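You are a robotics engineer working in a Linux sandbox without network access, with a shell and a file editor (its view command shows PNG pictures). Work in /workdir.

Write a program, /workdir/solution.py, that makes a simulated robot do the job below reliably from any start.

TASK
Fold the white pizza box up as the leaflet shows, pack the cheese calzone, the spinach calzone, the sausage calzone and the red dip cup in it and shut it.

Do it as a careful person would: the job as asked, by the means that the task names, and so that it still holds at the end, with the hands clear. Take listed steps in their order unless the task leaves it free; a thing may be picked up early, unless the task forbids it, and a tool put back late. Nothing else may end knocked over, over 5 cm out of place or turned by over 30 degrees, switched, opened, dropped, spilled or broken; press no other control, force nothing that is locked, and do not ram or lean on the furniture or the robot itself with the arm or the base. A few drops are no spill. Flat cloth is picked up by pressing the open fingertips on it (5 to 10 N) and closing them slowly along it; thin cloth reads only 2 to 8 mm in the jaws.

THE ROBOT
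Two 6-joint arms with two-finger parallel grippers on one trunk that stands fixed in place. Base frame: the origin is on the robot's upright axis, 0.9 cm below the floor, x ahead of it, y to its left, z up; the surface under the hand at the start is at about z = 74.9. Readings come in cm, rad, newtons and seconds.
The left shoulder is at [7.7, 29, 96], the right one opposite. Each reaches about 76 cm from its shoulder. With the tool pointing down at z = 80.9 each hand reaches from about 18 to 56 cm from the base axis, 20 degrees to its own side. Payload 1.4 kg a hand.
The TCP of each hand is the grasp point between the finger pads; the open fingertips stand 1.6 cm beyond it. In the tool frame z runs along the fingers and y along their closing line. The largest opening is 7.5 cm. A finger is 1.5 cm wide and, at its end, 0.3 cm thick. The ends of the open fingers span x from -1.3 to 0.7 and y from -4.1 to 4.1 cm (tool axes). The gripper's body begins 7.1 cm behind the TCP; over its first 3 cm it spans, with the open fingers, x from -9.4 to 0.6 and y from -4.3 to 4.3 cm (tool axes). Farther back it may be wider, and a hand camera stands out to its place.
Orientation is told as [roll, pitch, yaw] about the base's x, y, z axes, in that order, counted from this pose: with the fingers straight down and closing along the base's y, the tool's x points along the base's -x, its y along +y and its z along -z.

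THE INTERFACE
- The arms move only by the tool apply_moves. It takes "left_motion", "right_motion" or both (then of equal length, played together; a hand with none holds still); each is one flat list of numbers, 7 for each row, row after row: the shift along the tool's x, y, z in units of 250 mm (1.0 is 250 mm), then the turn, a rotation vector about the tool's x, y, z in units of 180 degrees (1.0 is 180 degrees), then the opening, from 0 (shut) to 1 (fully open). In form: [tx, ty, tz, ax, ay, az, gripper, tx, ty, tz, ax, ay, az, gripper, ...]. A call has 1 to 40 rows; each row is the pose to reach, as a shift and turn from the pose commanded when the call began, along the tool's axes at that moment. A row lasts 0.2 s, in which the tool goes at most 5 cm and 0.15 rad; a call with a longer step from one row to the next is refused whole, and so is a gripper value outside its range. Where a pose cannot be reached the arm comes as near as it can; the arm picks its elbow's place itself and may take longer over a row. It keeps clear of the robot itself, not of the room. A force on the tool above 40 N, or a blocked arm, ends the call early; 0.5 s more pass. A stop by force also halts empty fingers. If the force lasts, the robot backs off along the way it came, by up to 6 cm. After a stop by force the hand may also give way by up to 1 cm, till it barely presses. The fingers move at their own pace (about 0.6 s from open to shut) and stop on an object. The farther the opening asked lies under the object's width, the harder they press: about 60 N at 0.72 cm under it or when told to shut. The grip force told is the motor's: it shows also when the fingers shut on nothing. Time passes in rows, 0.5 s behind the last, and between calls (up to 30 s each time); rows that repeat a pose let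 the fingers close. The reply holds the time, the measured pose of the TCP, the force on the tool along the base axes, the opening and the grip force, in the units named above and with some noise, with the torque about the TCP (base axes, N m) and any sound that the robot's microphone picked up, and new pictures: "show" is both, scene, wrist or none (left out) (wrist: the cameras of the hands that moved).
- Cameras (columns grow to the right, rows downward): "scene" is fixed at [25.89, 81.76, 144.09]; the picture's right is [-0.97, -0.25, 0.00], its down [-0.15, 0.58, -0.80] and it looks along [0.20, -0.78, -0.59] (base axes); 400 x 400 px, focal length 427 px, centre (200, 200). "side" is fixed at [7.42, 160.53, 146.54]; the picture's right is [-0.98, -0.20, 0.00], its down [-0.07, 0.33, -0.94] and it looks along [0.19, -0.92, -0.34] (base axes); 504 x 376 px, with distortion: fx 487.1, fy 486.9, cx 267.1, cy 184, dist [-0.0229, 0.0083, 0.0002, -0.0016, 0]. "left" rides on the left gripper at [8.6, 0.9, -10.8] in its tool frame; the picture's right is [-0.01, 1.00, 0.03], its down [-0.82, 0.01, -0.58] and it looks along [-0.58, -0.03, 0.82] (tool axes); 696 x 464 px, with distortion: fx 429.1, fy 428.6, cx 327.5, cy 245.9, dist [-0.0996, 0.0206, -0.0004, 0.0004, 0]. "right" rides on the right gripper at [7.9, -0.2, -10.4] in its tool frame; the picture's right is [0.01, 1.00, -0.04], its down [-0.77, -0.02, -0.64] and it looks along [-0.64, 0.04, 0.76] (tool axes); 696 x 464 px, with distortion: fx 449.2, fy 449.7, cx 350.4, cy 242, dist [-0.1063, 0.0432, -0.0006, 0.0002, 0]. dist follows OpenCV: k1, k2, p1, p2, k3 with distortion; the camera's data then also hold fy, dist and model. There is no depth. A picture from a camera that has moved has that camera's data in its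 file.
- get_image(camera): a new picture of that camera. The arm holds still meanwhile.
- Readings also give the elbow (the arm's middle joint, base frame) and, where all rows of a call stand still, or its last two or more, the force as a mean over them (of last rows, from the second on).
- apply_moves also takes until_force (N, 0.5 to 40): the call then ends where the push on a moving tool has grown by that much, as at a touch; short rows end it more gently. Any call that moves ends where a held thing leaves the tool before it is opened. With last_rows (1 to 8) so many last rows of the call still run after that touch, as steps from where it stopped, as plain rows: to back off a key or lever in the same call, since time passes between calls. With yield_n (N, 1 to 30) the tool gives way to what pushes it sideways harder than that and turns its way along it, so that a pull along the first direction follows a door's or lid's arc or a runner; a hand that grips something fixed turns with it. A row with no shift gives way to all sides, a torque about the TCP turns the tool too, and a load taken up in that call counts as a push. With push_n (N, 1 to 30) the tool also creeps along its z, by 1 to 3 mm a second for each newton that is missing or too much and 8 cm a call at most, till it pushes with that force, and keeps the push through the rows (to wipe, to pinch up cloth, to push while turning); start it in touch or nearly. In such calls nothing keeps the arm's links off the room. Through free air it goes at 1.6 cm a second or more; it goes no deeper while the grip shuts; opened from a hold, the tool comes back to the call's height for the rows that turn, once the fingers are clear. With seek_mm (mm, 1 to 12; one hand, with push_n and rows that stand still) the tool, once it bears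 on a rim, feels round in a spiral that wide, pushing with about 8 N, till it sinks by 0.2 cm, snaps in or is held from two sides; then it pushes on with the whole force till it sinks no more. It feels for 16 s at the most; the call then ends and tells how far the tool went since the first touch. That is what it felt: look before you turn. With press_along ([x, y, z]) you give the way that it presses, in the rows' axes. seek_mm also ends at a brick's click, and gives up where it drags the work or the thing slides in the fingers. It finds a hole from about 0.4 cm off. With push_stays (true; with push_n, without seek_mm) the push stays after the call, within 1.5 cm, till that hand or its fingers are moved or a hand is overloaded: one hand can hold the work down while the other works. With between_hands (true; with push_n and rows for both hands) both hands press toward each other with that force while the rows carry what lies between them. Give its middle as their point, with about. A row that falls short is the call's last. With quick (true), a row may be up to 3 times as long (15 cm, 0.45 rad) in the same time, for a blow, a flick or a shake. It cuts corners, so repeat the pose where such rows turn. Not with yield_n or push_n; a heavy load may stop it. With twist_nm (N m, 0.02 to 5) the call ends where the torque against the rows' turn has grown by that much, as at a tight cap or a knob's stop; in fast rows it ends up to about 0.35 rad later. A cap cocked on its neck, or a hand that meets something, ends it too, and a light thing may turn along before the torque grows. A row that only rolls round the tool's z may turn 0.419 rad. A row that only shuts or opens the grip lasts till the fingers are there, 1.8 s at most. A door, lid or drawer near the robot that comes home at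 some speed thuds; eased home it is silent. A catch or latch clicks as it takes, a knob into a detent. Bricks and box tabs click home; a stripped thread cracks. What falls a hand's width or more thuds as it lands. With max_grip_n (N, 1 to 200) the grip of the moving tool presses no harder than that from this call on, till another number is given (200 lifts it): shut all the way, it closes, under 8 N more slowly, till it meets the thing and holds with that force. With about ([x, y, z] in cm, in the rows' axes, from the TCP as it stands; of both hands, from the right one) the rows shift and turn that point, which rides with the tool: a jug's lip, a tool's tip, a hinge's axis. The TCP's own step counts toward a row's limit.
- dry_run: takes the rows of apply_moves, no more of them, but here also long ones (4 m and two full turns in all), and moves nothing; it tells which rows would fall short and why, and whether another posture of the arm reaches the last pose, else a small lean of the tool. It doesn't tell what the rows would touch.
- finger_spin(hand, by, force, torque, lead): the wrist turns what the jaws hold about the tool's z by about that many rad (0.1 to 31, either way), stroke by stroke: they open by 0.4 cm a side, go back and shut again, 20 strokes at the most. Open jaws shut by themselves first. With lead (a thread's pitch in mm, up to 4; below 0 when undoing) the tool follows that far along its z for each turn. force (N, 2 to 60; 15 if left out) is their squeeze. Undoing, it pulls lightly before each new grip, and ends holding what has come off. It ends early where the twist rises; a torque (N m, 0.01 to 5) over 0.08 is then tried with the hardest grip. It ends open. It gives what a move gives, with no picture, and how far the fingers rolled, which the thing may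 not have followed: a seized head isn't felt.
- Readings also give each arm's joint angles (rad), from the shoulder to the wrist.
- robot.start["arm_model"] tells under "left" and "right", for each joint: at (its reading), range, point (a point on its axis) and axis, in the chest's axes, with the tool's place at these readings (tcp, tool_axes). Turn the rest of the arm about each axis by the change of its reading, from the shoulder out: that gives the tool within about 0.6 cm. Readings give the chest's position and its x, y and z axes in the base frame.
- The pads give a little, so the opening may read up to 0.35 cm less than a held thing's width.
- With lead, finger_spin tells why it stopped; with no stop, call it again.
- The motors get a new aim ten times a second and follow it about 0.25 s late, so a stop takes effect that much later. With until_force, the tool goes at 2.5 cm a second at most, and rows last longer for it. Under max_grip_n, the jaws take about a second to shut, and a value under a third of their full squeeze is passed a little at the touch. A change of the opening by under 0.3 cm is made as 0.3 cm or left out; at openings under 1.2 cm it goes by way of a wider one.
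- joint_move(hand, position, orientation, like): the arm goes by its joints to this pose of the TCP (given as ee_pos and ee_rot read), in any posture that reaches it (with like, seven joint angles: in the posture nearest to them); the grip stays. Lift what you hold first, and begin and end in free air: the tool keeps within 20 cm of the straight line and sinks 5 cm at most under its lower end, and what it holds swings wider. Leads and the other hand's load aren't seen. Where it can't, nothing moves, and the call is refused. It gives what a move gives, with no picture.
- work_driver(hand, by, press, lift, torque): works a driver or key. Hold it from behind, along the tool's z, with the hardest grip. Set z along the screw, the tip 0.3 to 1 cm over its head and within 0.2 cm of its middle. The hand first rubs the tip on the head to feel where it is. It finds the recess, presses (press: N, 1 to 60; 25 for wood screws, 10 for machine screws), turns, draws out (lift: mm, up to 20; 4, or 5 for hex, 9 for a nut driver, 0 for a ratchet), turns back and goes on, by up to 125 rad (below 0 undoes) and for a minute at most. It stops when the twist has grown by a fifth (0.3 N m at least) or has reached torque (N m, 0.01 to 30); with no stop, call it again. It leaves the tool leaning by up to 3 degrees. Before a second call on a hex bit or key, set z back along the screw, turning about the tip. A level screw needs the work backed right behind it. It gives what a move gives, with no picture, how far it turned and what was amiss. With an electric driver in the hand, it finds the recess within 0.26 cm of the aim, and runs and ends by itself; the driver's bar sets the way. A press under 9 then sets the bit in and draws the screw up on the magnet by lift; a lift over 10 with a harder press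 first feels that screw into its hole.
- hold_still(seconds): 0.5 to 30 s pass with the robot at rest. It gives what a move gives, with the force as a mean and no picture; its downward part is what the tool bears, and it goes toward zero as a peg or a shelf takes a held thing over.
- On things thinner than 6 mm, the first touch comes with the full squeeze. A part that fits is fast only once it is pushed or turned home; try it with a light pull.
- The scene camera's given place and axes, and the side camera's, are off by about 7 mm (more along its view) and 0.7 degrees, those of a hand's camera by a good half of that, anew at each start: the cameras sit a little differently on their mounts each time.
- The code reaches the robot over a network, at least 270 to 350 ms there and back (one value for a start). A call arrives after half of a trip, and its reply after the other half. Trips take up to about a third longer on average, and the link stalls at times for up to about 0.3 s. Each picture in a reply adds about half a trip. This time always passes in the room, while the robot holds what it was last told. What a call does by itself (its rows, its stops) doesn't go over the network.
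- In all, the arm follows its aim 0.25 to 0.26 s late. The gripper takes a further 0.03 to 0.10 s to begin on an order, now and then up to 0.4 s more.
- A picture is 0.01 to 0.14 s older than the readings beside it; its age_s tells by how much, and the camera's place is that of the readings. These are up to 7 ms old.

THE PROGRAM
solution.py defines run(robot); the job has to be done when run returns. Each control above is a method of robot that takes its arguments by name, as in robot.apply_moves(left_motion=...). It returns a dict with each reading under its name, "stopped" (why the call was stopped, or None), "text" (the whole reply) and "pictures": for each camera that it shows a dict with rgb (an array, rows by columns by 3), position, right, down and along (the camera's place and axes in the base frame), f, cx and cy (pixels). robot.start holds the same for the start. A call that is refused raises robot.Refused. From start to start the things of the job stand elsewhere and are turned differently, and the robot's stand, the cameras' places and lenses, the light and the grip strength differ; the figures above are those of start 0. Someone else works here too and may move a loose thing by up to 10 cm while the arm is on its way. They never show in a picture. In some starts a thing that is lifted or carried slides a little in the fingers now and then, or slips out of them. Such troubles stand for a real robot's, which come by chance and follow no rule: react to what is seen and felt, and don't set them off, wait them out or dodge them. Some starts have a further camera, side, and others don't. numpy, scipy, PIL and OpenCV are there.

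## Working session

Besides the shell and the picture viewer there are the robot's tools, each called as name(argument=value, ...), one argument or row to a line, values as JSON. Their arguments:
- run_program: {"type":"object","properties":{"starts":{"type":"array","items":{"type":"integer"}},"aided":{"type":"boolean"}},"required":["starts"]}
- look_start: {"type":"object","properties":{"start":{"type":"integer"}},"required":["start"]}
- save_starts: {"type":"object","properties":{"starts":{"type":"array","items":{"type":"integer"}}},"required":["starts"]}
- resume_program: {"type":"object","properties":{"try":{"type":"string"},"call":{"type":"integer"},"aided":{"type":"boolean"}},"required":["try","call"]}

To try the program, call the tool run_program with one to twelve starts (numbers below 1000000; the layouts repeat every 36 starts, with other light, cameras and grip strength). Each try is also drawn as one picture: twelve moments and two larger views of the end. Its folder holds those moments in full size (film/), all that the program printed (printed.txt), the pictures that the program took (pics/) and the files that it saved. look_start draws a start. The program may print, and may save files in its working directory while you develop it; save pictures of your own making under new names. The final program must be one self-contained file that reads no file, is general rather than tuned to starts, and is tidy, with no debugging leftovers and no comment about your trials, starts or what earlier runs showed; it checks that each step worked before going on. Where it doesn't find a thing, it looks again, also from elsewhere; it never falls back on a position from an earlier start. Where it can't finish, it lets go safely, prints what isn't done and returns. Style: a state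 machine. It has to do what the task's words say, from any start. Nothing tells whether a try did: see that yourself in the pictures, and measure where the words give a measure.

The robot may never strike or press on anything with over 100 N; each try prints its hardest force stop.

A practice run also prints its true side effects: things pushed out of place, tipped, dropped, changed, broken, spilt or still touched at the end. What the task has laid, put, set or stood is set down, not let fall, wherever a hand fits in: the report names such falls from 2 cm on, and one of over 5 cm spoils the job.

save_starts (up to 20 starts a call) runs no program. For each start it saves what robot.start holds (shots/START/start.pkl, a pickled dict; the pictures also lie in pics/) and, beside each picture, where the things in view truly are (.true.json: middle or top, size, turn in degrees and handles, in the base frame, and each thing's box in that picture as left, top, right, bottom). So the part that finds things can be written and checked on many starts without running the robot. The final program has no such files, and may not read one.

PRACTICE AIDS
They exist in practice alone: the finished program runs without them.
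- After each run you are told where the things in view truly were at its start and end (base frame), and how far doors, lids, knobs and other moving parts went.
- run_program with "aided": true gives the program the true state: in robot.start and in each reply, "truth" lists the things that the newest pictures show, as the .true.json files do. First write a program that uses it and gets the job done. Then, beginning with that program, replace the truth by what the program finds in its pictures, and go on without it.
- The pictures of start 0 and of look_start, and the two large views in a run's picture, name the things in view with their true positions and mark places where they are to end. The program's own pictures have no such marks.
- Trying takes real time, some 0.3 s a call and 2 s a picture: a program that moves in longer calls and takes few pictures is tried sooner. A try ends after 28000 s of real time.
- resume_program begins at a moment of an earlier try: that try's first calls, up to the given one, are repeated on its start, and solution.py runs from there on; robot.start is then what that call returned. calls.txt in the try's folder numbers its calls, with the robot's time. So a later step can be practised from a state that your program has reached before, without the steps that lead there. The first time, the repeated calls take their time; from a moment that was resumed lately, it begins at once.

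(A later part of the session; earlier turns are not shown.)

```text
truly, parts that move: white pizza box right front ear turns from 90 (shut) to 0 (open) degrees: -0 at the start, -20.7 to 153.7 on the way, 89.6 at the end; white pizza box right lid wing turns from 90 (shut) to 0 (open) degrees: 0 at the start, 0 to 172 on the way, 89.8 at the end; white pizza box right side turns from 90 (shut) to 0 (open) degrees: 0 at the start, 0 to 143.8 on the way, 89.5 at the end; white pizza box right back ear turns from 90 (shut) to 0 (open) degrees: 0 at the start, -20.6 to 168.8 on the way, 89.5 at the end; white pizza box front wall turns from 90 (shut) to 0 (open) degrees: -0 at the start, -6 to 90.9 on the way, 89.5 at the end; white pizza box wall top turns from 90 (shut) to 0 (open) degrees: -0 at the start, -0 to 81.9 on the way, 81.3 at the end; white pizza box lid turns from 90 (shut) to 0 (open) degrees: 0 at the start, -3.9 to 93.4 on the way, 93.4 at the end; white pizza box inner wall turns from 90 (shut) to 0 (open) degrees: 0 at the start, 0 to 123.2 on the way, 97.9 at the end

start 468: the program ran to its end; ended at 2124 s after 698 calls; force stops 0; side effects: none; picture: runs/107_start468/film.png
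truly, at the start (base frame, cm): white pizza box middle [38.6, 2.3, 75.1], turned 165.0 degrees; cheese calzone middle [63.3, 34.3, 75.9], turned 14.0 degrees; white pizza box inside top [38.5, 2.2, 75.2], turned 165.0 degrees; spinach calzone middle [59.9, -45.5, 75.9], turned 137.0 degrees; sausage calzone middle [36.9, 34.8, 75.9], turned -119.0 degrees; red dip cup middle [25.4, -41.6, 76.2], turned 39.0 degrees; white pizza box lid flap middle [28.6, -34.8, 75.1], turned to 0.0 degrees (shut 90.0, open 0.0); white pizza box right front ear middle [29.7, 18.5, 75.1], turned to -0.0 degrees (shut 90.0, open 0.0); white pizza box right side middle [26.2, 5.7, 75.1], turned to 0.0 degrees (shut 90.0, open 0.0); white pizza box front wall middle [42.0, 15.2, 75.1], turned to -0.0 degrees (shut 90.0, open 0.0); white pizza box wall top middle [42.8, 18.1, 75.1], turned to -0.0 degrees (shut 90.0, open 0.0); white pizza box inner wall middle [43.6, 20.9, 75.1], turned to 0.0 degrees (shut 90.0, open 0.0); white pizza box lid middle [31.8, -22.9, 75.1], turned to 0.0 degrees (shut 90.0, open 0.0); white pizza box right back ear middle [22.8, -7.1, 75.1], turned to 0.0 degrees (shut 90.0, open 0.0); white pizza box left front ear middle [54.4, 11.8, 75.1], turned to -0.0 degrees (shut 90.0, open 0.0); white pizza box back wall middle [35.1, -10.5, 75.1], turned to -0.0 degrees (shut 90.0, open 0.0)
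truly, at the end (base frame, cm): white pizza box middle [44.0, 14.2, 75.1], turned 175.0 degrees; cheese calzone middle [38.9, 17.7, 76.2], turned -94.0 degrees; white pizza box inside top [44.0, 14.0, 75.2], turned 175.0 degrees; spinach calzone middle [49.3, 10.9, 76.2], turned -93.0 degrees; sausage calzone middle [47.5, 19.1, 76.2], turned 177.0 degrees; red dip cup middle [38.5, 8.8, 76.5], turned -148.0 degrees; white pizza box right front ear middle [37.6, 25.1, 77.7], turned to 89.6 degrees (shut 90.0, open 0.0); white pizza box wall top middle [44.8, 24.5, 80.4], turned to 81.6 degrees (shut 90.0, open 0.0); white pizza box front wall middle [44.9, 24.8, 77.7], turned to 89.5 degrees (shut 90.0, open 0.0); white pizza box inner wall middle [44.8, 24.1, 77.9], turned to 97.5 degrees (shut 90.0, open 0.0); white pizza box lid flap middle [44.8, 23.7, 77.5], turned to 86.2 degrees (shut 90.0, open 0.0); white pizza box right side middle [33.9, 15.0, 77.7], turned to 89.6 degrees (shut 90.0, open 0.0); white pizza box right lid wing middle [34.3, 14.6, 77.9], turned to 89.2 degrees (shut 90.0, open 0.0); white pizza box left front ear middle [52.0, 23.9, 77.7], turned to 89.6 degrees (shut 90.0, open 0.0); white pizza box lid middle [44.0, 13.5, 80.0], turned to 93.7 degrees (shut 90.0, open 0.0); white pizza box right back ear middle [36.0, 4.5, 77.7], turned to 90.3 degrees (shut 90.0, open 0.0)
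truly, parts that move: white pizza box lid flap turns from 90 (shut) to 0 (open) degrees: 0 at the start, 0 to 125 on the way, 86.2 at the end; white pizza box right front ear turns from 90 (shut) to 0 (open) degrees: -0 at the start, -27.9 to 171.3 on the way, 89.6 at the end; white pizza box right side turns from 90 (shut) to 0 (open) degrees: 0 at the start, 0 to 146.8 on the way, 89.6 at the end; white pizza box front wall turns from 90 (shut) to 0 (open) degrees: -0 at the start, -12.4 to 92.9 on the way, 89.5 at the end; white pizza box wall top turns from 90 (shut) to 0 (open) degrees: -0 at the start, -0 to 81.9 on the way, 81.6 at the end; white pizza box inner wall turns from 90 (shut) to 0 (open) degrees: 0 at the start, 0 to 123.5 on the way, 97.5 at the end; white pizza box lid turns from 90 (shut) to 0 (open) degrees: 0 at the start, -3.7 to 94.1 on the way, 93.7 at the end; white pizza box right back ear turns from 90 (shut) to 0 (open) degrees: 0 at the start, -27.9 to 172 on the way, 90.3 at the end

start 469: the program ran to its end; ended at 2101 s after 666 calls; force stops 0; side effects: none; picture: runs/107_start469/film.png
truly, at the start (base frame, cm): white pizza box middle [44.6, 11.2, 73.4], turned 159.0 degrees; cheese calzone middle [59.7, -37.8, 74.3], turned -35.0 degrees; white pizza box inside top [44.6, 11.1, 73.6], turned 159.0 degrees; spinach calzone middle [69.2, 30.2, 74.3], turned 45.0 degrees; sausage calzone middle [31.9, 38.5, 74.3], turned 71.0 degrees; red dip cup middle [30.1, -39.9, 74.6], turned -95.0 degrees; white pizza box right side middle [32.6, 15.8, 73.4], turned to 0.0 degrees (shut 90.0, open 0.0); white pizza box right front ear middle [37.3, 28.2, 73.4], turned to -0.0 degrees (shut 90.0, open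 0.0); white pizza box front wall middle [49.3, 23.7, 73.4], turned to -0.0 degrees (shut 90.0, open 0.0); white pizza box right back ear middle [28.0, 3.4, 73.4], turned to 0.0 degrees (shut 90.0, open 0.0); white pizza box wall top middle [50.4, 26.5, 73.4], turned to -0.0 degrees (shut 90.0, open 0.0); white pizza box inner wall middle [51.4, 29.3, 73.4], turned to 0.0 degrees (shut 90.0, open 0.0); white pizza box back wall middle [39.9, -1.2, 73.4], turned to -0.0 degrees (shut 90.0, open 0.0); filling hopper middle [50.7, -71.6, 76.5], turned 84.0 degrees; white pizza box left side middle [56.6, 6.7, 73.4], turned to 0.0 degrees (shut 90.0, open 0.0); white pizza box lid flap middle [31.1, -24.8, 73.4], turned to 0.0 degrees (shut 90.0, open 0.0)
truly, at the end (base frame, cm): white pizza box middle [40.9, 14.6, 73.4], turned -177.0 degrees; cheese calzone middle [46.3, 10.7, 74.6], turned 94.0 degrees; white pizza box inside top [40.9, 14.4, 73.6], turned -177.0 degrees; spinach calzone middle [43.4, 19.6, 74.6], turned 4.0 degrees; sausage calzone middle [35.4, 17.2, 74.6], turned -86.0 degrees; red dip cup middle [35.8, 8.0, 74.9], turned 60.0 degrees; white pizza box right front ear middle [33.0, 24.4, 76.1], turned to 89.6 degrees (shut 90.0, open 0.0); white pizza box wall top middle [40.2, 24.9, 78.8], turned to 82.3 degrees (shut 90.0, open 0.0); white pizza box front wall middle [40.2, 25.2, 76.1], turned to 89.5 degrees (shut 90.0, open 0.0); white pizza box inner wall middle [40.3, 24.5, 76.2], turned to 96.9 degrees (shut 90.0, open 0.0); white pizza box lid flap middle [40.3, 24.1, 75.9], turned to 88.3 degrees (shut 90.0, open 0.0); white pizza box left front ear middle [47.5, 25.3, 76.1], turned to 89.6 degrees (shut 90.0, open 0.0); white pizza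 box right side middle [30.7, 13.9, 76.1], turned to 89.6 degrees (shut 90.0, open 0.0); white pizza box right lid wing middle [31.1, 13.7, 76.3], turned to 88.1 degrees (shut 90.0, open 0.0); white pizza box lid middle [40.9, 14.0, 78.5], turned to 91.9 degrees (shut 90.0, open 0.0); filling hopper middle [50.7, -71.6, 76.5], turned 84.0 degrees
truly, parts that move: white pizza box right side turns from 90 (shut) to 0 (open) degrees: 0 at the start, 0 to 149.1 on the way, 89.6 at the end; white pizza box right front ear turns from 90 (shut) to 0 (open) degrees: -0 at the start, -37.2 to 157.1 on the way, 89.6 at the end; white pizza box front wall turns from 90 (shut) to 0 (open) degrees: -0 at the start, -7.3 to 91.1 on the way, 89.5 at the end; white pizza box right back ear turns from 90 (shut) to 0 (open) degrees: 0 at the start, -37.1 to 166.4 on the way, 90.6 at the end; white pizza box wall top turns from 90 (shut) to 0 (open) degrees: -0 at the start, -2.2 to 82.6 on the way, 82.3 at the end; white pizza box inner wall turns from 90 (shut) to 0 (open) degrees: 0 at the start, -0.1 to 126.3 on the way, 96.9 at the end; white pizza box back wall turns from 90 (shut) to 0 (open) degrees: -0 at the start, -0.1 to 90 on the way, 89.8 at the end; white pizza box left side turns from 90 (shut) to 0 (open) degrees: 0 at the start, 0 to 139.7 on the way, 88.8 at the end

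start 470: the program ran to its end; ended at 2083 s after 669 calls; force stops 0; side effects: none; picture: runs/107_start470/film.png
truly, at the start (base frame, cm): white pizza box middle [49.5, 4.4, 74.9], turned 162.0 degrees; cheese calzone middle [40.6, 34.6, 75.8], turned -76.0 degrees; white pizza box inside top [49.4, 4.3, 75.0], turned 162.0 degrees; spinach calzone middle [61.3, 38.4, 75.8], turned -29.0 degrees; sausage calzone middle [67.7, -34.7, 75.8], turned 156.0 degrees; red dip cup middle [70.8, -42.8, 76.0], turned -67.0 degrees; white pizza box right side middle [37.3, 8.4, 74.9], turned to 0.0 degrees (shut 90.0, open 0.0); white pizza box right front ear middle [41.4, 21.0, 74.9], turned to 0.0 degrees (shut 90.0, open 0.0); white pizza box right back ear middle [33.2, -4.3, 74.9], turned to 0.0 degrees (shut 90.0, open 0.0); white pizza box front wall middle [53.6, 17.1, 74.9], turned to -0.0 degrees (shut 90.0, open 0.0); white pizza box lid flap middle [37.7, -32.2, 74.9], turned to 0.0 degrees (shut 90.0, open 0.0); white pizza box wall top middle [54.5, 20.0, 74.9], turned to -0.0 degrees (shut 90.0, open 0.0); white pizza box back wall middle [45.4, -8.3, 74.9], turned to -0.0 degrees (shut 90.0, open 0.0); white pizza box inner wall middle [55.4, 22.8, 74.9], turned to -0.0 degrees (shut 90.0, open 0.0); white pizza box right lid wing middle [30.1, -17.2, 74.9], turned to 0.0 degrees (shut 90.0, open 0.0); white pizza box left side middle [61.7, 0.5, 74.9], turned to 0.0 degrees (shut 90.0, open 0.0)
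truly, at the end (base frame, cm): white pizza box middle [42.3, 7.3, 74.9], turned 177.0 degrees; cheese calzone middle [37.2, 10.5, 76.1], turned -93.0 degrees; white pizza box inside top [42.3, 7.2, 75.0], turned 177.0 degrees; spinach calzone middle [47.5, 3.4, 76.1], turned 84.0 degrees; sausage calzone middle [45.1, 12.3, 76.1], turned 177.0 degrees; red dip cup middle [36.7, 2.5, 76.3], turned -97.0 degrees; white pizza box right front ear middle [35.6, 18.1, 77.6], turned to 89.6 degrees (shut 90.0, open 0.0); white pizza box wall top middle [42.8, 17.7, 80.2], turned to 81.0 degrees (shut 90.0, open 0.0); white pizza box front wall middle [42.9, 18.0, 77.5], turned to 89.5 degrees (shut 90.0, open 0.0); white pizza box inner wall middle [42.8, 17.3, 77.7], turned to 98.1 degrees (shut 90.0, open 0.0); white pizza box lid flap middle [42.8, 16.9, 77.3], turned to 88.3 degrees (shut 90.0, open 0.0); white pizza box left front ear middle [50.1, 17.3, 77.6], turned to 89.6 degrees (shut 90.0, open 0.0); white pizza box right side middle [32.1, 7.9, 77.5], turned to 89.4 degrees (shut 90.0, open 0.0); white pizza box right lid wing middle [32.6, 7.7, 77.7], turned to 89.9 degrees (shut 90.0, open 0.0); white pizza box lid middle [42.2, 6.8, 79.9], turned to 91.9 degrees (shut 90.0, open 0.0)
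truly, parts that move: white pizza box right side turns from 90 (shut) to 0 (open) degrees: 0 at the start, 0 to 142.6 on the way, 89.4 at the end; white pizza box right front ear turns from 90 (shut) to 0 (open) degrees: 0 at the start, -17.6 to 152.6 on the way, 89.6 at the end; white pizza box right back ear turns from 90 (shut) to 0 (open) degrees: 0 at the start, -17.6 to 172 on the way, 89.6 at the end; white pizza box front wall turns from 90 (shut) to 0 (open) degrees: -0 at the start, -0.1 to 91.3 on the way, 89.5 at the end; white pizza box lid flap turns from 90 (shut) to 0 (open) degrees: 0 at the start, 0 to 127.9 on the way, 88.3 at the end; white pizza box wall top turns from 90 (shut) to 0 (open) degrees: -0 at the start, -0.6 to 81.4 on the way, 81 at the end; white pizza box back wall turns from 90 (shut) to 0 (open) degrees: -0 at the start, -0.3 to 90.5 on the way, 89.9 at the end; white pizza box inner wall turns from 90 (shut) to 0 (open) degrees: -0 at the start, -0 to 125 on the way, 98.1 at the end

start 471: the program ran to its end; ended at 2240 s after 685 calls; force stops 0; side effects: none; picture: runs/107_start471/film.png
truly, at the start (base frame, cm): white pizza box middle [42.3, 1.0, 75.1], turned 167.0 degrees; cheese calzone middle [54.0, -54.3, 76.0], turned 153.0 degrees; white pizza box inside top [42.3, 0.8, 75.3], turned 167.0 degrees; spinach calzone middle [75.6, 29.1, 76.0], turned -4.0 degrees; sausage calzone middle [49.2, 38.9, 76.0], turned -42.0 degrees; red dip cup middle [24.9, -39.3, 76.3], turned 67.0 degrees; white pizza box lid middle [36.6, -24.5, 75.1], turned to 0.0 degrees (shut 90.0, open 0.0); white pizza box back wall middle [39.4, -12.0, 75.1], turned to -0.0 degrees (shut 90.0, open 0.0);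 white pizza box right lid wing middle [25.0, -22.3, 75.1], turned to 0.0 degrees (shut 90.0, open 0.0); white pizza box right back ear middle [26.9, -9.1, 75.1], turned to 0.0 degrees (shut 90.0, open 0.0); white pizza box left lid wing middle [48.0, -27.4, 75.1], turned to 0.0 degrees (shut 90.0, open 0.0); white pizza box lid flap middle [33.9, -36.5, 75.1], turned to 0.0 degrees (shut 90.0, open 0.0); white pizza box left back ear middle [51.9, -14.7, 75.1], turned to 0.0 degrees (shut 90.0, open 0.0); white pizza box right side middle [29.8, 3.8, 75.1], turned to 0.0 degrees (shut 90.0, open 0.0); white pizza box left side middle [54.8, -1.8, 75.1], turned to 0.0 degrees (shut 90.0, open 0.0); white pizza box right front ear middle [32.7, 16.7, 75.1], turned to -0.0 degrees (shut 90.0, open 0.0)
truly, at the end (base frame, cm): white pizza box middle [42.8, 13.9, 75.1], turned 180.0 degrees; cheese calzone middle [37.3, 16.9, 76.3], turned -90.0 degrees; white pizza box inside top [42.8, 13.7, 75.3], turned 180.0 degrees; spinach calzone middle [48.4, 10.5, 76.3], turned -90.0 degrees; sausage calzone middle [39.4, 8.0, 76.3], turned 0.0 degrees; red dip cup middle [48.4, 19.6, 76.6], turned -54.0 degrees; white pizza box right front ear middle [35.6, 24.3, 77.8], turned to 89.6 degrees (shut 90.0, open 0.0); white pizza box wall top middle [42.8, 24.3, 80.5], turned to 80.7 degrees (shut 90.0, open 0.0); white pizza box front wall middle [42.8, 24.6, 77.8], turned to 89.5 degrees (shut 90.0, open 0.0); white pizza box inner wall middle [42.8, 23.9, 77.9], turned to 98.4 degrees (shut 90.0, open 0.0); white pizza box lid flap middle [42.8, 23.4, 78.1], turned to 87.0 degrees (shut 90.0, open 0.0); white pizza box left front ear middle [50.1, 24.2, 77.8], turned to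 89.6 degrees (shut 90.0, open 0.0); white pizza box right side middle [32.6, 14.0, 77.8], turned to 89.6 degrees (shut 90.0, open 0.0); white pizza box right lid wing middle [33.1, 13.6, 78.2], turned to 89.7 degrees (shut 90.0, open 0.0); white pizza box lid middle [42.8, 13.2, 80.4], turned to 92.8 degrees (shut 90.0, open 0.0); filling hopper middle [44.2, -77.1, 78.2], turned 64.0 degrees
truly, parts that move: white pizza box lid turns from 90 (shut) to 0 (open) degrees: 0 at the start, -3.6 to 93.7 on the way, 92.8 at the end; white pizza box back wall turns from 90 (shut) to 0 (open) degrees: -0 at the start, -0.1 to 90.5 on the way, 87.6 at the end; white pizza box right lid wing turns from 90 (shut) to 0 (open) degrees: 0 at the start, 0 to 172 on the way, 89.7 at the end; white pizza box right back ear turns from 90 (shut) to 0 (open) degrees: 0 at the start, -14.9 to 172 on the way, 89.5 at the end; white pizza box left lid wing turns from 90 (shut) to 0 (open) degrees: 0 at the start, 0 to 172 on the way, 92.2 at the end; white pizza box lid flap turns from 90 (shut) to 0 (open) degrees: 0 at the start, 0 to 137.7 on the way, 87 at the end; white pizza box left back ear turns from 90 (shut) to 0 (open) degrees: 0 at the start, -9.4 to 165.9 on the way, 89.5 at the end; white pizza box right side turns from 90 (shut) to 0 (open) degrees: 0 at the start, 0 to 141.8 on the way, 89.6 at the end

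start 472: the program ran to its end; ended at 2314 s after 688 calls; force stops 0; side effects: none; picture: runs/107_start472/film.png
truly, at the start (base frame, cm): white pizza box middle [47.8, 12.9, 74.3], turned -167.0 degrees; cheese calzone middle [53.7, 49.6, 75.2], turned -90.0 degrees; white pizza box inside top [47.8, 12.7, 74.5], turned -167.0 degrees; spinach calzone middle [75.0, -23.3, 75.2], turned -135.0 degrees; sausage calzone middle [39.8, 50.2, 75.2], turned 90.0 degrees; red dip cup middle [49.9, -36.9, 75.5], turned 29.0 degrees; white pizza box right front ear middle [32.3, 22.9, 74.3], turned to -0.0 degrees (shut 90.0, open 0.0); white pizza box wall top middle [44.0, 28.8, 74.3], turned to -0.0 degrees (shut 90.0, open 0.0); white pizza box front wall middle [44.7, 25.9, 74.3], turned to -0.0 degrees (shut 90.0, open 0.0); white pizza box inner wall middle [43.3, 31.6, 74.3], turned to 0.0 degrees (shut 90.0, open 0.0); white pizza box right side middle [35.3, 10.0, 74.3], turned to 0.0 degrees (shut 90.0, open 0.0); white pizza box left front ear middle [57.2, 28.8, 74.3], turned to -0.0 degrees (shut 90.0, open 0.0); white pizza box right back ear middle [38.4, -2.9, 74.3], turned to 0.0 degrees (shut 90.0, open 0.0); white pizza box left side middle [60.2, 15.9, 74.3], turned to 0.0 degrees (shut 90.0, open 0.0); white pizza box right lid wing middle [42.4, -15.6, 74.3], turned to 0.0 degrees (shut 90.0, open 0.0); white pizza box back wall middle [50.9, -0.1, 74.3], turned to -0.0 degrees (shut 90.0, open 0.0)
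truly, at the end (base frame, cm): white pizza box middle [38.6, 7.7, 74.3], turned 178.0 degrees; cheese calzone middle [33.6, 11.6, 75.5], turned 86.0 degrees; white pizza box inside top [38.6, 7.5, 74.5], turned 178.0 degrees; spinach calzone middle [43.9, 4.8, 75.5], turned -90.0 degrees; sausage calzone middle [34.8, 2.0, 75.5], turned -2.0 degrees; red dip cup middle [43.6, 12.9, 75.8], turned 146.0 degrees; white pizza box right front ear middle [31.6, 18.3, 77.0], turned to 89.6 degrees (shut 90.0, open 0.0); white pizza box wall top middle [38.9, 18.1, 79.7], turned to 81.1 degrees (shut 90.0, open 0.0); white pizza box front wall middle [38.9, 18.4, 77.0], turned to 89.5 degrees (shut 90.0, open 0.0); white pizza box inner wall middle [38.9, 17.7, 77.1], turned to 98.1 degrees (shut 90.0, open 0.0); white pizza box lid flap middle [38.9, 17.3, 76.8], turned to 86.9 degrees (shut 90.0, open 0.0); white pizza box left front ear middle [46.1, 17.8, 77.0], turned to 89.6 degrees (shut 90.0, open 0.0); white pizza box right side middle [28.4, 8.0, 77.0], turned to 89.6 degrees (shut 90.0, open 0.0); white pizza box right lid wing middle [28.9, 7.7, 77.2], turned to 89.3 degrees (shut 90.0, open 0.0); white pizza box lid middle [38.6, 7.1, 79.3], turned to 93.1 degrees (shut 90.0, open 0.0)
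truly, parts that move: white pizza box right front ear turns from 90 (shut) to 0 (open) degrees: -0 at the start, -22.7 to 151.6 on the way, 89.6 at the end; white pizza box wall top turns from 90 (shut) to 0 (open) degrees: -0 at the start, -0 to 81.5 on the way, 81.1 at the end; white pizza box front wall turns from 90 (shut) to 0 (open) degrees: -0 at the start, -0.1 to 91.5 on the way, 89.5 at the end; white pizza box inner wall turns from 90 (shut) to 0 (open) degrees: 0 at the start, 0 to 124.4 on the way, 98.1 at the end; white pizza box right side turns from 90 (shut) to 0 (open) degrees: 0 at the start, -0.1 to 144.6 on the way, 89.6 at the end; white pizza box left front ear turns from 90 (shut) to 0 (open) degrees: -0 at the start, -11.2 to 149.9 on the way, 89.6 at the end; white pizza box right back ear turns from 90 (shut) to 0 (open) degrees: 0 at the start, -22.6 to 172 on the way, 91 at the end; white pizza box left side turns from 90 (shut) to 0 (open) degrees: 0 at the start, 0 to 140.1 on the way, 88.8 at the end

start 473: the program ran to its end; ended at 2200 s after 688 calls; force stops 0; side effects: none; picture: runs/107_start473/film.png
truly, at the start (base frame, cm): white pizza box middle [33.0, 17.0, 75.0], turned -177.0 degrees; cheese calzone middle [51.8, 42.2, 75.9], turned -169.0 degrees; white pizza box inside top [33.0, 16.8, 75.2], turned -177.0 degrees; spinach calzone middle [38.9, -45.2, 75.9], turned 125.0 degrees; sausage calzone middle [24.7, 43.5, 75.9], turned 169.0 degrees; red dip cup middle [41.9, -27.5, 76.2], turned -160.0 degrees; white pizza box right lid wing middle [22.6, -10.1, 75.0], turned to 0.0 degrees (shut 90.0, open 0.0); white pizza box front wall middle [32.3, 30.3, 75.0], turned to -0.0 degrees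 (shut 90.0, open 0.0); white pizza box lid middle [34.3, -9.1, 75.0], turned to 0.0 degrees (shut 90.0, open 0.0); white pizza box wall top middle [32.2, 33.2, 75.0], turned to -0.0 degrees (shut 90.0, open 0.0); white pizza box left side middle [45.8, 17.6, 75.0], turned to 0.0 degrees (shut 90.0, open 0.0); white pizza box left front ear middle [45.1, 30.8, 75.0], turned to -0.0 degrees (shut 90.0, open 0.0); white pizza box inner wall middle [32.0, 36.2, 75.0], turned to 0.0 degrees (shut 90.0, open 0.0); white pizza box right back ear middle [20.9, 3.1, 75.0], turned to 0.0 degrees (shut 90.0, open 0.0); white pizza box back wall middle [33.7, 3.6, 75.0], turned to -0.0 degrees (shut 90.0, open 0.0); white pizza box lid flap middle [35.0, -21.5, 75.0], turned to 0.0 degrees (shut 90.0, open 0.0)
truly, at the end (base frame, cm): white pizza box middle [44.8, 14.5, 75.0], turned 176.0 degrees; cheese calzone middle [39.7, 17.3, 76.2], turned -94.0 degrees; white pizza box inside top [44.8, 14.4, 75.2], turned 176.0 degrees; spinach calzone middle [50.2, 11.2, 76.2], turned -95.0 degrees; sausage calzone middle [48.0, 19.7, 76.2], turned -5.0 degrees; red dip cup middle [39.2, 8.8, 76.5], turned 163.0 degrees; white pizza box right front ear middle [38.4, 25.4, 77.7], turned to 89.6 degrees (shut 90.0, open 0.0); white pizza box wall top middle [45.6, 24.9, 80.4], turned to 80.8 degrees (shut 90.0, open 0.0); white pizza box front wall middle [45.6, 25.2, 77.7], turned to 89.5 degrees (shut 90.0, open 0.0); white pizza box inner wall middle [45.5, 24.5, 77.9], turned to 98.3 degrees (shut 90.0, open 0.0); white pizza box lid flap middle [45.5, 24.0, 77.9], turned to 87.0 degrees (shut 90.0, open 0.0); white pizza box right side middle [34.7, 15.3, 77.7], turned to 89.6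 degrees (shut 90.0, open 0.0); white pizza box right lid wing middle [35.1, 14.9, 78.1], turned to 89.5 degrees (shut 90.0, open 0.0); white pizza box left front ear middle [52.8, 24.3, 77.7], turned to 89.6 degrees (shut 90.0, open 0.0); white pizza box lid middle [44.8, 13.8, 80.3], turned to 92.8 degrees (shut 90.0, open 0.0); filling hopper middle [59.4, -62.2, 78.1], turned 94.0 degrees
truly, parts that move: white pizza box right lid wing turns from 90 (shut) to 0 (open) degrees: 0 at the start, 0 to 170.2 on the way, 89.5 at the end; white pizza box front wall turns from 90 (shut) to 0 (open) degrees: -0 at the start, -3.9 to 91.5 on the way, 89.5 at the end; white pizza box lid turns from 90 (shut) to 0 (open) degrees: 0 at the start, -3.5 to 94.1 on the way, 92.8 at the end; white pizza box wall top turns from 90 (shut) to 0 (open) degrees: -0 at the start, -0 to 81.3 on the way, 80.8 at the end; white pizza box left side turns from 90 (shut) to 0 (open) degrees: 0 at the start, 0 to 140.2 on the way, 89.6 at the end; white pizza box left front ear turns from 90 (shut) to 0 (open) degrees: -0 at the start, -11.5 to 146.8 on the way, 89.6 at the end; white pizza box inner wall turns from 90 (shut) to 0 (open) degrees: 0 at the start, 0 to 125.7 on the way, 98.3 at the end; white pizza box right back ear turns from 90 (shut) to 0 (open) degrees: 0 at the start, -16 to 168.3 on the way, 89.5 at the end

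start 474: the program ran to its end; ended at 2068 s after 677 calls; force stops 0; side effects: none; picture: runs/107_start474/film.png
truly, at the start (base frame, cm): white pizza box middle [43.3, -10.7, 73.7], turned 155.0 degrees; cheese calzone middle [39.5, 21.7, 74.5], turned 51.0 degrees; white pizza box inside top [43.2, -10.9, 73.8], turned 155.0 degrees; spinach calzone middle [45.3, -64.2, 74.5], turned 74.0 degrees; sausage calzone middle [55.2, 15.6, 74.5], turned -79.0 degrees; red dip cup middle [25.7, -58.2, 74.8], turned 47.0 degrees; white pizza box right lid wing middle [21.5, -29.9, 73.7], turned to 0.0 degrees (shut 90.0, open 0.0); white pizza box lid middle [32.4, -34.5, 73.7], turned to 0.0 degrees (shut 90.0, open 0.0); white pizza box right back ear middle [26.1, -17.4, 73.7], turned to 0.0 degrees (shut 90.0, open 0.0); white pizza box back wall middle [37.7, -22.8, 73.7], turned to -0.0 degrees (shut 90.0, open 0.0); white pizza box lid flap middle [27.3, -45.7, 73.7], turned to 0.0 degrees (shut 90.0, open 0.0); white pizza box left lid wing middle [43.0, -39.7, 73.7], turned to 0.0 degrees (shut 90.0, open 0.0); white pizza box left back ear middle [49.4, -28.1, 73.7], turned to 0.0 degrees (shut 90.0, open 0.0); white pizza box right side middle [31.6, -5.4, 73.7], turned to 0.0 degrees (shut 90.0, open 0.0); white pizza box right front ear middle [37.1, 6.7, 73.7], turned to -0.0 degrees (shut 90.0, open 0.0); white pizza box left side middle [54.9, -16.0, 73.7], turned to 0.0 degrees (shut 90.0, open 0.0)
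truly, at the end (base frame, cm): white pizza box middle [41.0, 15.4, 73.7], turned -175.0 degrees; cheese calzone middle [35.4, 17.2, 74.8], turned -85.0 degrees; white pizza box inside top [41.0, 15.3, 73.8], turned -175.0 degrees; spinach calzone middle [43.5, 20.9, 74.8], turned 4.0 degrees; sausage calzone middle [46.7, 12.8, 74.8], turned -84.0 degrees; red dip cup middle [35.7, 8.3, 75.1], turned 52.0 degrees; white pizza box right front ear middle [32.9, 25.2, 76.3], turned to 89.6 degrees (shut 90.0, open 0.0); white pizza box wall top middle [40.1, 25.8, 79.0], turned to 81.8 degrees (shut 90.0, open 0.0); white pizza box front wall middle [40.1, 26.1, 76.3], turned to 89.5 degrees (shut 90.0, open 0.0); white pizza box inner wall middle [40.1, 25.4, 76.5], turned to 97.4 degrees (shut 90.0, open 0.0); white pizza box lid flap middle [40.2, 25.0, 76.1], turned to 88.4 degrees (shut 90.0, open 0.0); white pizza box left front ear middle [47.3, 26.3, 76.3], turned to 89.6 degrees (shut 90.0, open 0.0); white pizza box right side middle [30.8, 14.6, 76.3], turned to 89.4 degrees (shut 90.0, open 0.0); white pizza box right lid wing middle [31.3, 14.4, 76.5], turned to 89.5 degrees (shut 90.0, open 0.0); white pizza box lid middle [41.0, 14.9, 78.6], turned to 91.9 degrees (shut 90.0, open 0.0); white pizza box left lid wing middle [50.6, 16.0, 76.5], turned to 89.9 degrees (shut 90.0, open 0.0)
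truly, parts that move: white pizza box right lid wing turns from 90 (shut) to 0 (open) degrees: 0 at the start, 0 to 165.7 on the way, 89.5 at the end; white pizza box lid turns from 90 (shut) to 0 (open) degrees: 0 at the start, -3.6 to 91.9 on the way, 91.9 at the end; white pizza box right back ear turns from 90 (shut) to 0 (open) degrees: 0 at the start, -26.1 to 166.9 on the way, 89.6 at the end; white pizza box back wall turns from 90 (shut) to 0 (open) degrees: -0 at the start, -0.4 to 90.5 on the way, 90 at the end; white pizza box lid flap turns from 90 (shut) to 0 (open) degrees: 0 at the start, 0 to 120.7 on the way, 88.4 at the end; white pizza box left lid wing turns from 90 (shut) to 0 (open) degrees: 0 at the start, 0 to 157 on the way, 89.9 at the end; white pizza box left back ear turns from 90 (shut) to 0 (open) degrees: 0 at the start, -22.2 to 169.4 on the way, 89.6 at the end; white pizza box right side turns from 90 (shut) to 0 (open) degrees: 0 at the start, 0 to 145.8 on the way, 89.4 at the end

start 475: the program ran to its end; ended at 2129 s after 663 calls; force stops 1, the hardest at 40 N; side effects: none; picture: runs/107_start475/film.png
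truly, at the start (base frame, cm): white pizza box middle [44.5, 5.7, 73.8], turned 165.0 degrees; cheese calzone middle [34.0, 35.0, 74.7], turned 25.0 degrees; white pizza box inside top [44.4, 5.5, 74.0], turned 165.0 degrees; spinach calzone middle [49.7, 50.0, 74.7], turned -79.0 degrees; sausage calzone middle [58.2, -32.2, 74.7], turned 52.0 degrees; red dip cup middle [56.1, -42.5, 75.0], turned 37.0 degrees; white pizza box right front ear middle [35.6, 21.9, 73.8], turned to -0.0 degrees (shut 90.0, open 0.0); white pizza box front wall middle [48.0, 18.6, 73.8], turned to -0.0 degrees (shut 90.0, open 0.0); white pizza box wall top middle [48.8, 21.4, 73.8], turned to -0.0 degrees (shut 90.0, open 0.0); white pizza box inner wall middle [49.6, 24.3, 73.8], turned to 0.0 degrees (shut 90.0, open 0.0); white pizza box right side middle [32.1, 9.1, 73.8], turned to 0.0 degrees (shut 90.0, open 0.0); white pizza box lid flap middle [34.2, -31.4, 73.8], turned to 0.0 degrees (shut 90.0, open 0.0); white pizza box left front ear middle [60.3, 15.1, 73.8], turned to -0.0 degrees (shut 90.0, open 0.0); white pizza box right back ear middle [28.6, -3.7, 73.8], turned to 0.0 degrees (shut 90.0, open 0.0); white pizza box left side middle [56.8, 2.3, 73.8], turned to 0.0 degrees (shut 90.0, open 0.0); white pizza box lid middle [37.5, -19.5, 73.8], turned to 0.0 degrees (shut 90.0, open 0.0)
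truly, at the end (base frame, cm): white pizza box middle [42.8, 13.4, 73.8], turned 180.0 degrees; cheese calzone middle [38.7, 7.5, 75.0], turned 0.0 degrees; white pizza box inside top [42.8, 13.2, 74.0], turned 180.0 degrees; spinach calzone middle [45.6, 18.5, 75.0], turned 179.0 degrees; sausage calzone middle [47.7, 9.1, 75.0], turned 90.0 degrees; red dip cup middle [37.1, 18.7, 75.3], turned -173.0 degrees; white pizza box right front ear middle [35.6, 23.7, 76.5], turned to 89.6 degrees (shut 90.0, open 0.0); white pizza box wall top middle [42.8, 23.7, 79.2], turned to 80.4 degrees (shut 90.0, open 0.0); white pizza box front wall middle [42.8, 24.0, 76.5], turned to 89.5 degrees (shut 90.0, open 0.0); white pizza box inner wall middle [42.8, 23.3, 76.6], turned to 98.7 degrees (shut 90.0, open 0.0); white pizza box lid flap middle [42.8, 22.9, 76.9], turned to 87.5 degrees (shut 90.0, open 0.0); white pizza box left front ear middle [50.1, 23.7, 76.5], turned to 89.6 degrees (shut 90.0, open 0.0); white pizza box right side middle [32.6, 13.4, 76.5], turned to 89.6 degrees (shut 90.0, open 0.0); white pizza box right lid wing middle [33.1, 13.1, 77.0], turned to 90.0 degrees (shut 90.0, open 0.0); white pizza box lid middle [42.8, 12.7, 79.1], turned to 92.2 degrees (shut 90.0, open 0.0); white pizza box left lid wing middle [52.2, 13.0, 77.0], turned to 98.4 degrees (shut 90.0, open 0.0)
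truly, parts that move: white pizza box right front ear turns from 90 (shut) to 0 (open) degrees: -0 at the start, -68.2 to 152.5 on the way, 89.6 at the end; white pizza box front wall turns from 90 (shut) to 0 (open) degrees: -0 at the start, -0.1 to 90.7 on the way, 89.5 at the end; white pizza box wall top turns from 90 (shut) to 0 (open) degrees: -0 at the start, -0.4 to 80.7 on the way, 80.4 at the end; white pizza box inner wall turns from 90 (shut) to 0 (open) degrees: 0 at the start, -0.1 to 123.2 on the way, 98.7 at the end; white pizza box right side turns from 90 (shut) to 0 (open) degrees: 0 at the start, 0 to 158 on the way, 89.6 at the end; white pizza box lid flap turns from 90 (shut) to 0 (open) degrees: 0 at the start, 0 to 137 on the way, 87.5 at the end; white pizza box left front ear turns from 90 (shut) to 0 (open) degrees: -0 at the start, -7.8 to 138.7 on the way, 89.6 at the end; white pizza box right back ear turns from 90 (shut) to 0 (open) degrees: 0 at the start, -68.1 to 170.6 on the way, 89.8 at the end

start 476: the program ran to its end; ended at 2063 s after 635 calls; force stops 0; side effects: none; picture: runs/107_start476/film.png
truly, at the start (base frame, cm): white pizza box middle [29.1, 5.8, 75.0], turned 176.0 degrees; cheese calzone middle [23.6, 37.2, 75.8], turned 95.0 degrees; white pizza box inside top [29.1, 5.6, 75.1], turned 176.0 degrees; spinach calzone middle [40.3, -55.7, 75.8], turned 40.0 degrees; sausage calzone middle [60.9, 15.9, 75.8], turned -48.0 degrees; red dip cup middle [15.9, -52.3, 76.1], turned -179.0 degrees; white pizza box lid middle [27.3, -20.3, 75.0], turned to 0.0 degrees (shut 90.0, open 0.0); white pizza box left lid wing middle [39.1, -21.5, 75.0], turned to 0.0 degrees (shut 90.0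, open 0.0); white pizza box inner wall middle [30.4, 25.0, 75.0], turned to 0.0 degrees (shut 90.0, open 0.0); white pizza box lid flap middle [26.5, -32.6, 75.0], turned to 0.0 degrees (shut 90.0, open 0.0); white pizza box wall top middle [30.2, 22.1, 75.0], turned to -0.0 degrees (shut 90.0, open 0.0); white pizza box back wall middle [28.2, -7.5, 75.0], turned to -0.0 degrees (shut 90.0, open 0.0); white pizza box left back ear middle [41.0, -8.3, 75.0], turned to 0.0 degrees (shut 90.0, open 0.0); white pizza box front wall middle [30.0, 19.1, 75.0], turned to -0.0 degrees (shut 90.0, open 0.0); white pizza box right lid wing middle [15.5, -19.8, 75.0], turned to 0.0 degrees (shut 90.0, open 0.0); white pizza box right front ear middle [17.3, 19.9, 75.0], turned to -0.0 degrees (shut 90.0, open 0.0)
truly, at the end (base frame, cm): white pizza box middle [42.8, 14.7, 75.0], turned 177.0 degrees; cheese calzone middle [46.1, 19.7, 76.1], turned -2.0 degrees; white pizza box inside top [42.8, 14.5, 75.1], turned 177.0 degrees; spinach calzone middle [48.1, 10.8, 76.1], turned 86.0 degrees; sausage calzone middle [37.9, 17.7, 76.1], turned -93.0 degrees; white pizza box wall top middle [43.4, 25.0, 80.3], turned to 81.6 degrees (shut 90.0, open 0.0); white pizza box front wall middle [43.4, 25.4, 77.6], turned to 89.5 degrees (shut 90.0, open 0.0); white pizza box inner wall middle [43.3, 24.7, 77.8], turned to 97.6 degrees (shut 90.0, open 0.0); white pizza box lid flap middle [43.3, 24.2, 77.4], turned to 85.8 degrees (shut 90.0, open 0.0); white pizza box right side middle [32.7, 15.2, 77.6], turned to 89.6 degrees (shut 90.0, open 0.0); white pizza box right lid wing middle [33.1, 14.8, 77.8], turned to 89.7 degrees (shut 90.0, open 0.0); white pizza box left front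 ear middle [50.6, 24.7, 77.6], turned to 89.6 degrees (shut 90.0, open 0.0); white pizza box lid middle [42.8, 14.0, 79.9], turned to 94.1 degrees (shut 90.0, open 0.0); filling hopper middle [37.1, -79.7, 78.1], turned 82.0 degrees; white pizza box left lid wing middle [52.2, 13.8, 77.8], turned to 99.0 degrees (shut 90.0, open 0.0); white pizza box left side middle [53.0, 14.2, 77.6], turned to 89.6 degrees (shut 90.0, open 0.0)
truly, parts that move: white pizza box lid turns from 90 (shut) to 0 (open) degrees: 0 at the start, -3.7 to 94.1 on the way, 94.1 at the end; white pizza box left lid wing turns from 90 (shut) to 0 (open) degrees: 0 at the start, 0 to 172 on the way, 99 at the end; white pizza box inner wall turns from 90 (shut) to 0 (open) degrees: 0 at the start, 0 to 124.4 on the way, 97.6 at the end; white pizza box lid flap turns from 90 (shut) to 0 (open) degrees: 0 at the start, 0 to 126.1 on the way, 85.8 at the end; white pizza box wall top turns from 90 (shut) to 0 (open) degrees: -0 at the start, -0 to 81.9 on the way, 81.6 at the end; white pizza box back wall turns from 90 (shut) to 0 (open) degrees: -0 at the start, -0.2 to 90.5 on the way, 87.8 at the end; white pizza box left back ear turns from 90 (shut) to 0 (open) degrees: 0 at the start, -8.7 to 172 on the way, 89.8 at the end; white pizza box front wall turns from 90 (shut) to 0 (open) degrees: -0 at the start, -2.5 to 92.1 on the way, 89.5 at the end
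```

```bash
cd /workdir && python3 - <<'E'
import cv2,glob,numpy as np
T=[]
for s in range(465,477):
    P=sorted(glob.glob(f'runs/107_start{s}/pics/*_left.png'))
    im=cv2.resize(cv2.imread(P[-1]),(348,232),interpolation=cv2.INTER_AREA); cv2.putText(im,str(s),(4,20),0,.7,(0,255,255),2); T.append(im)
cv2.imwrite('tmp/ends107.png',np.vstack([np.hstack(T[k:k+4]) for k in (0,4,8)]))
P=sorted(glob.glob('runs/107_start476/pics/*.png'))[-12:]
T=[cv2.resize(cv2.imread(p),(348,232),interpolation=cv2.INTER_AREA) for p in P]
cv2.imwrite('tmp/v476.png',np.vstack([np.hstack(T[k:k+4]) for k in (0,4,8)]))
E
```

```text
(no output)
```

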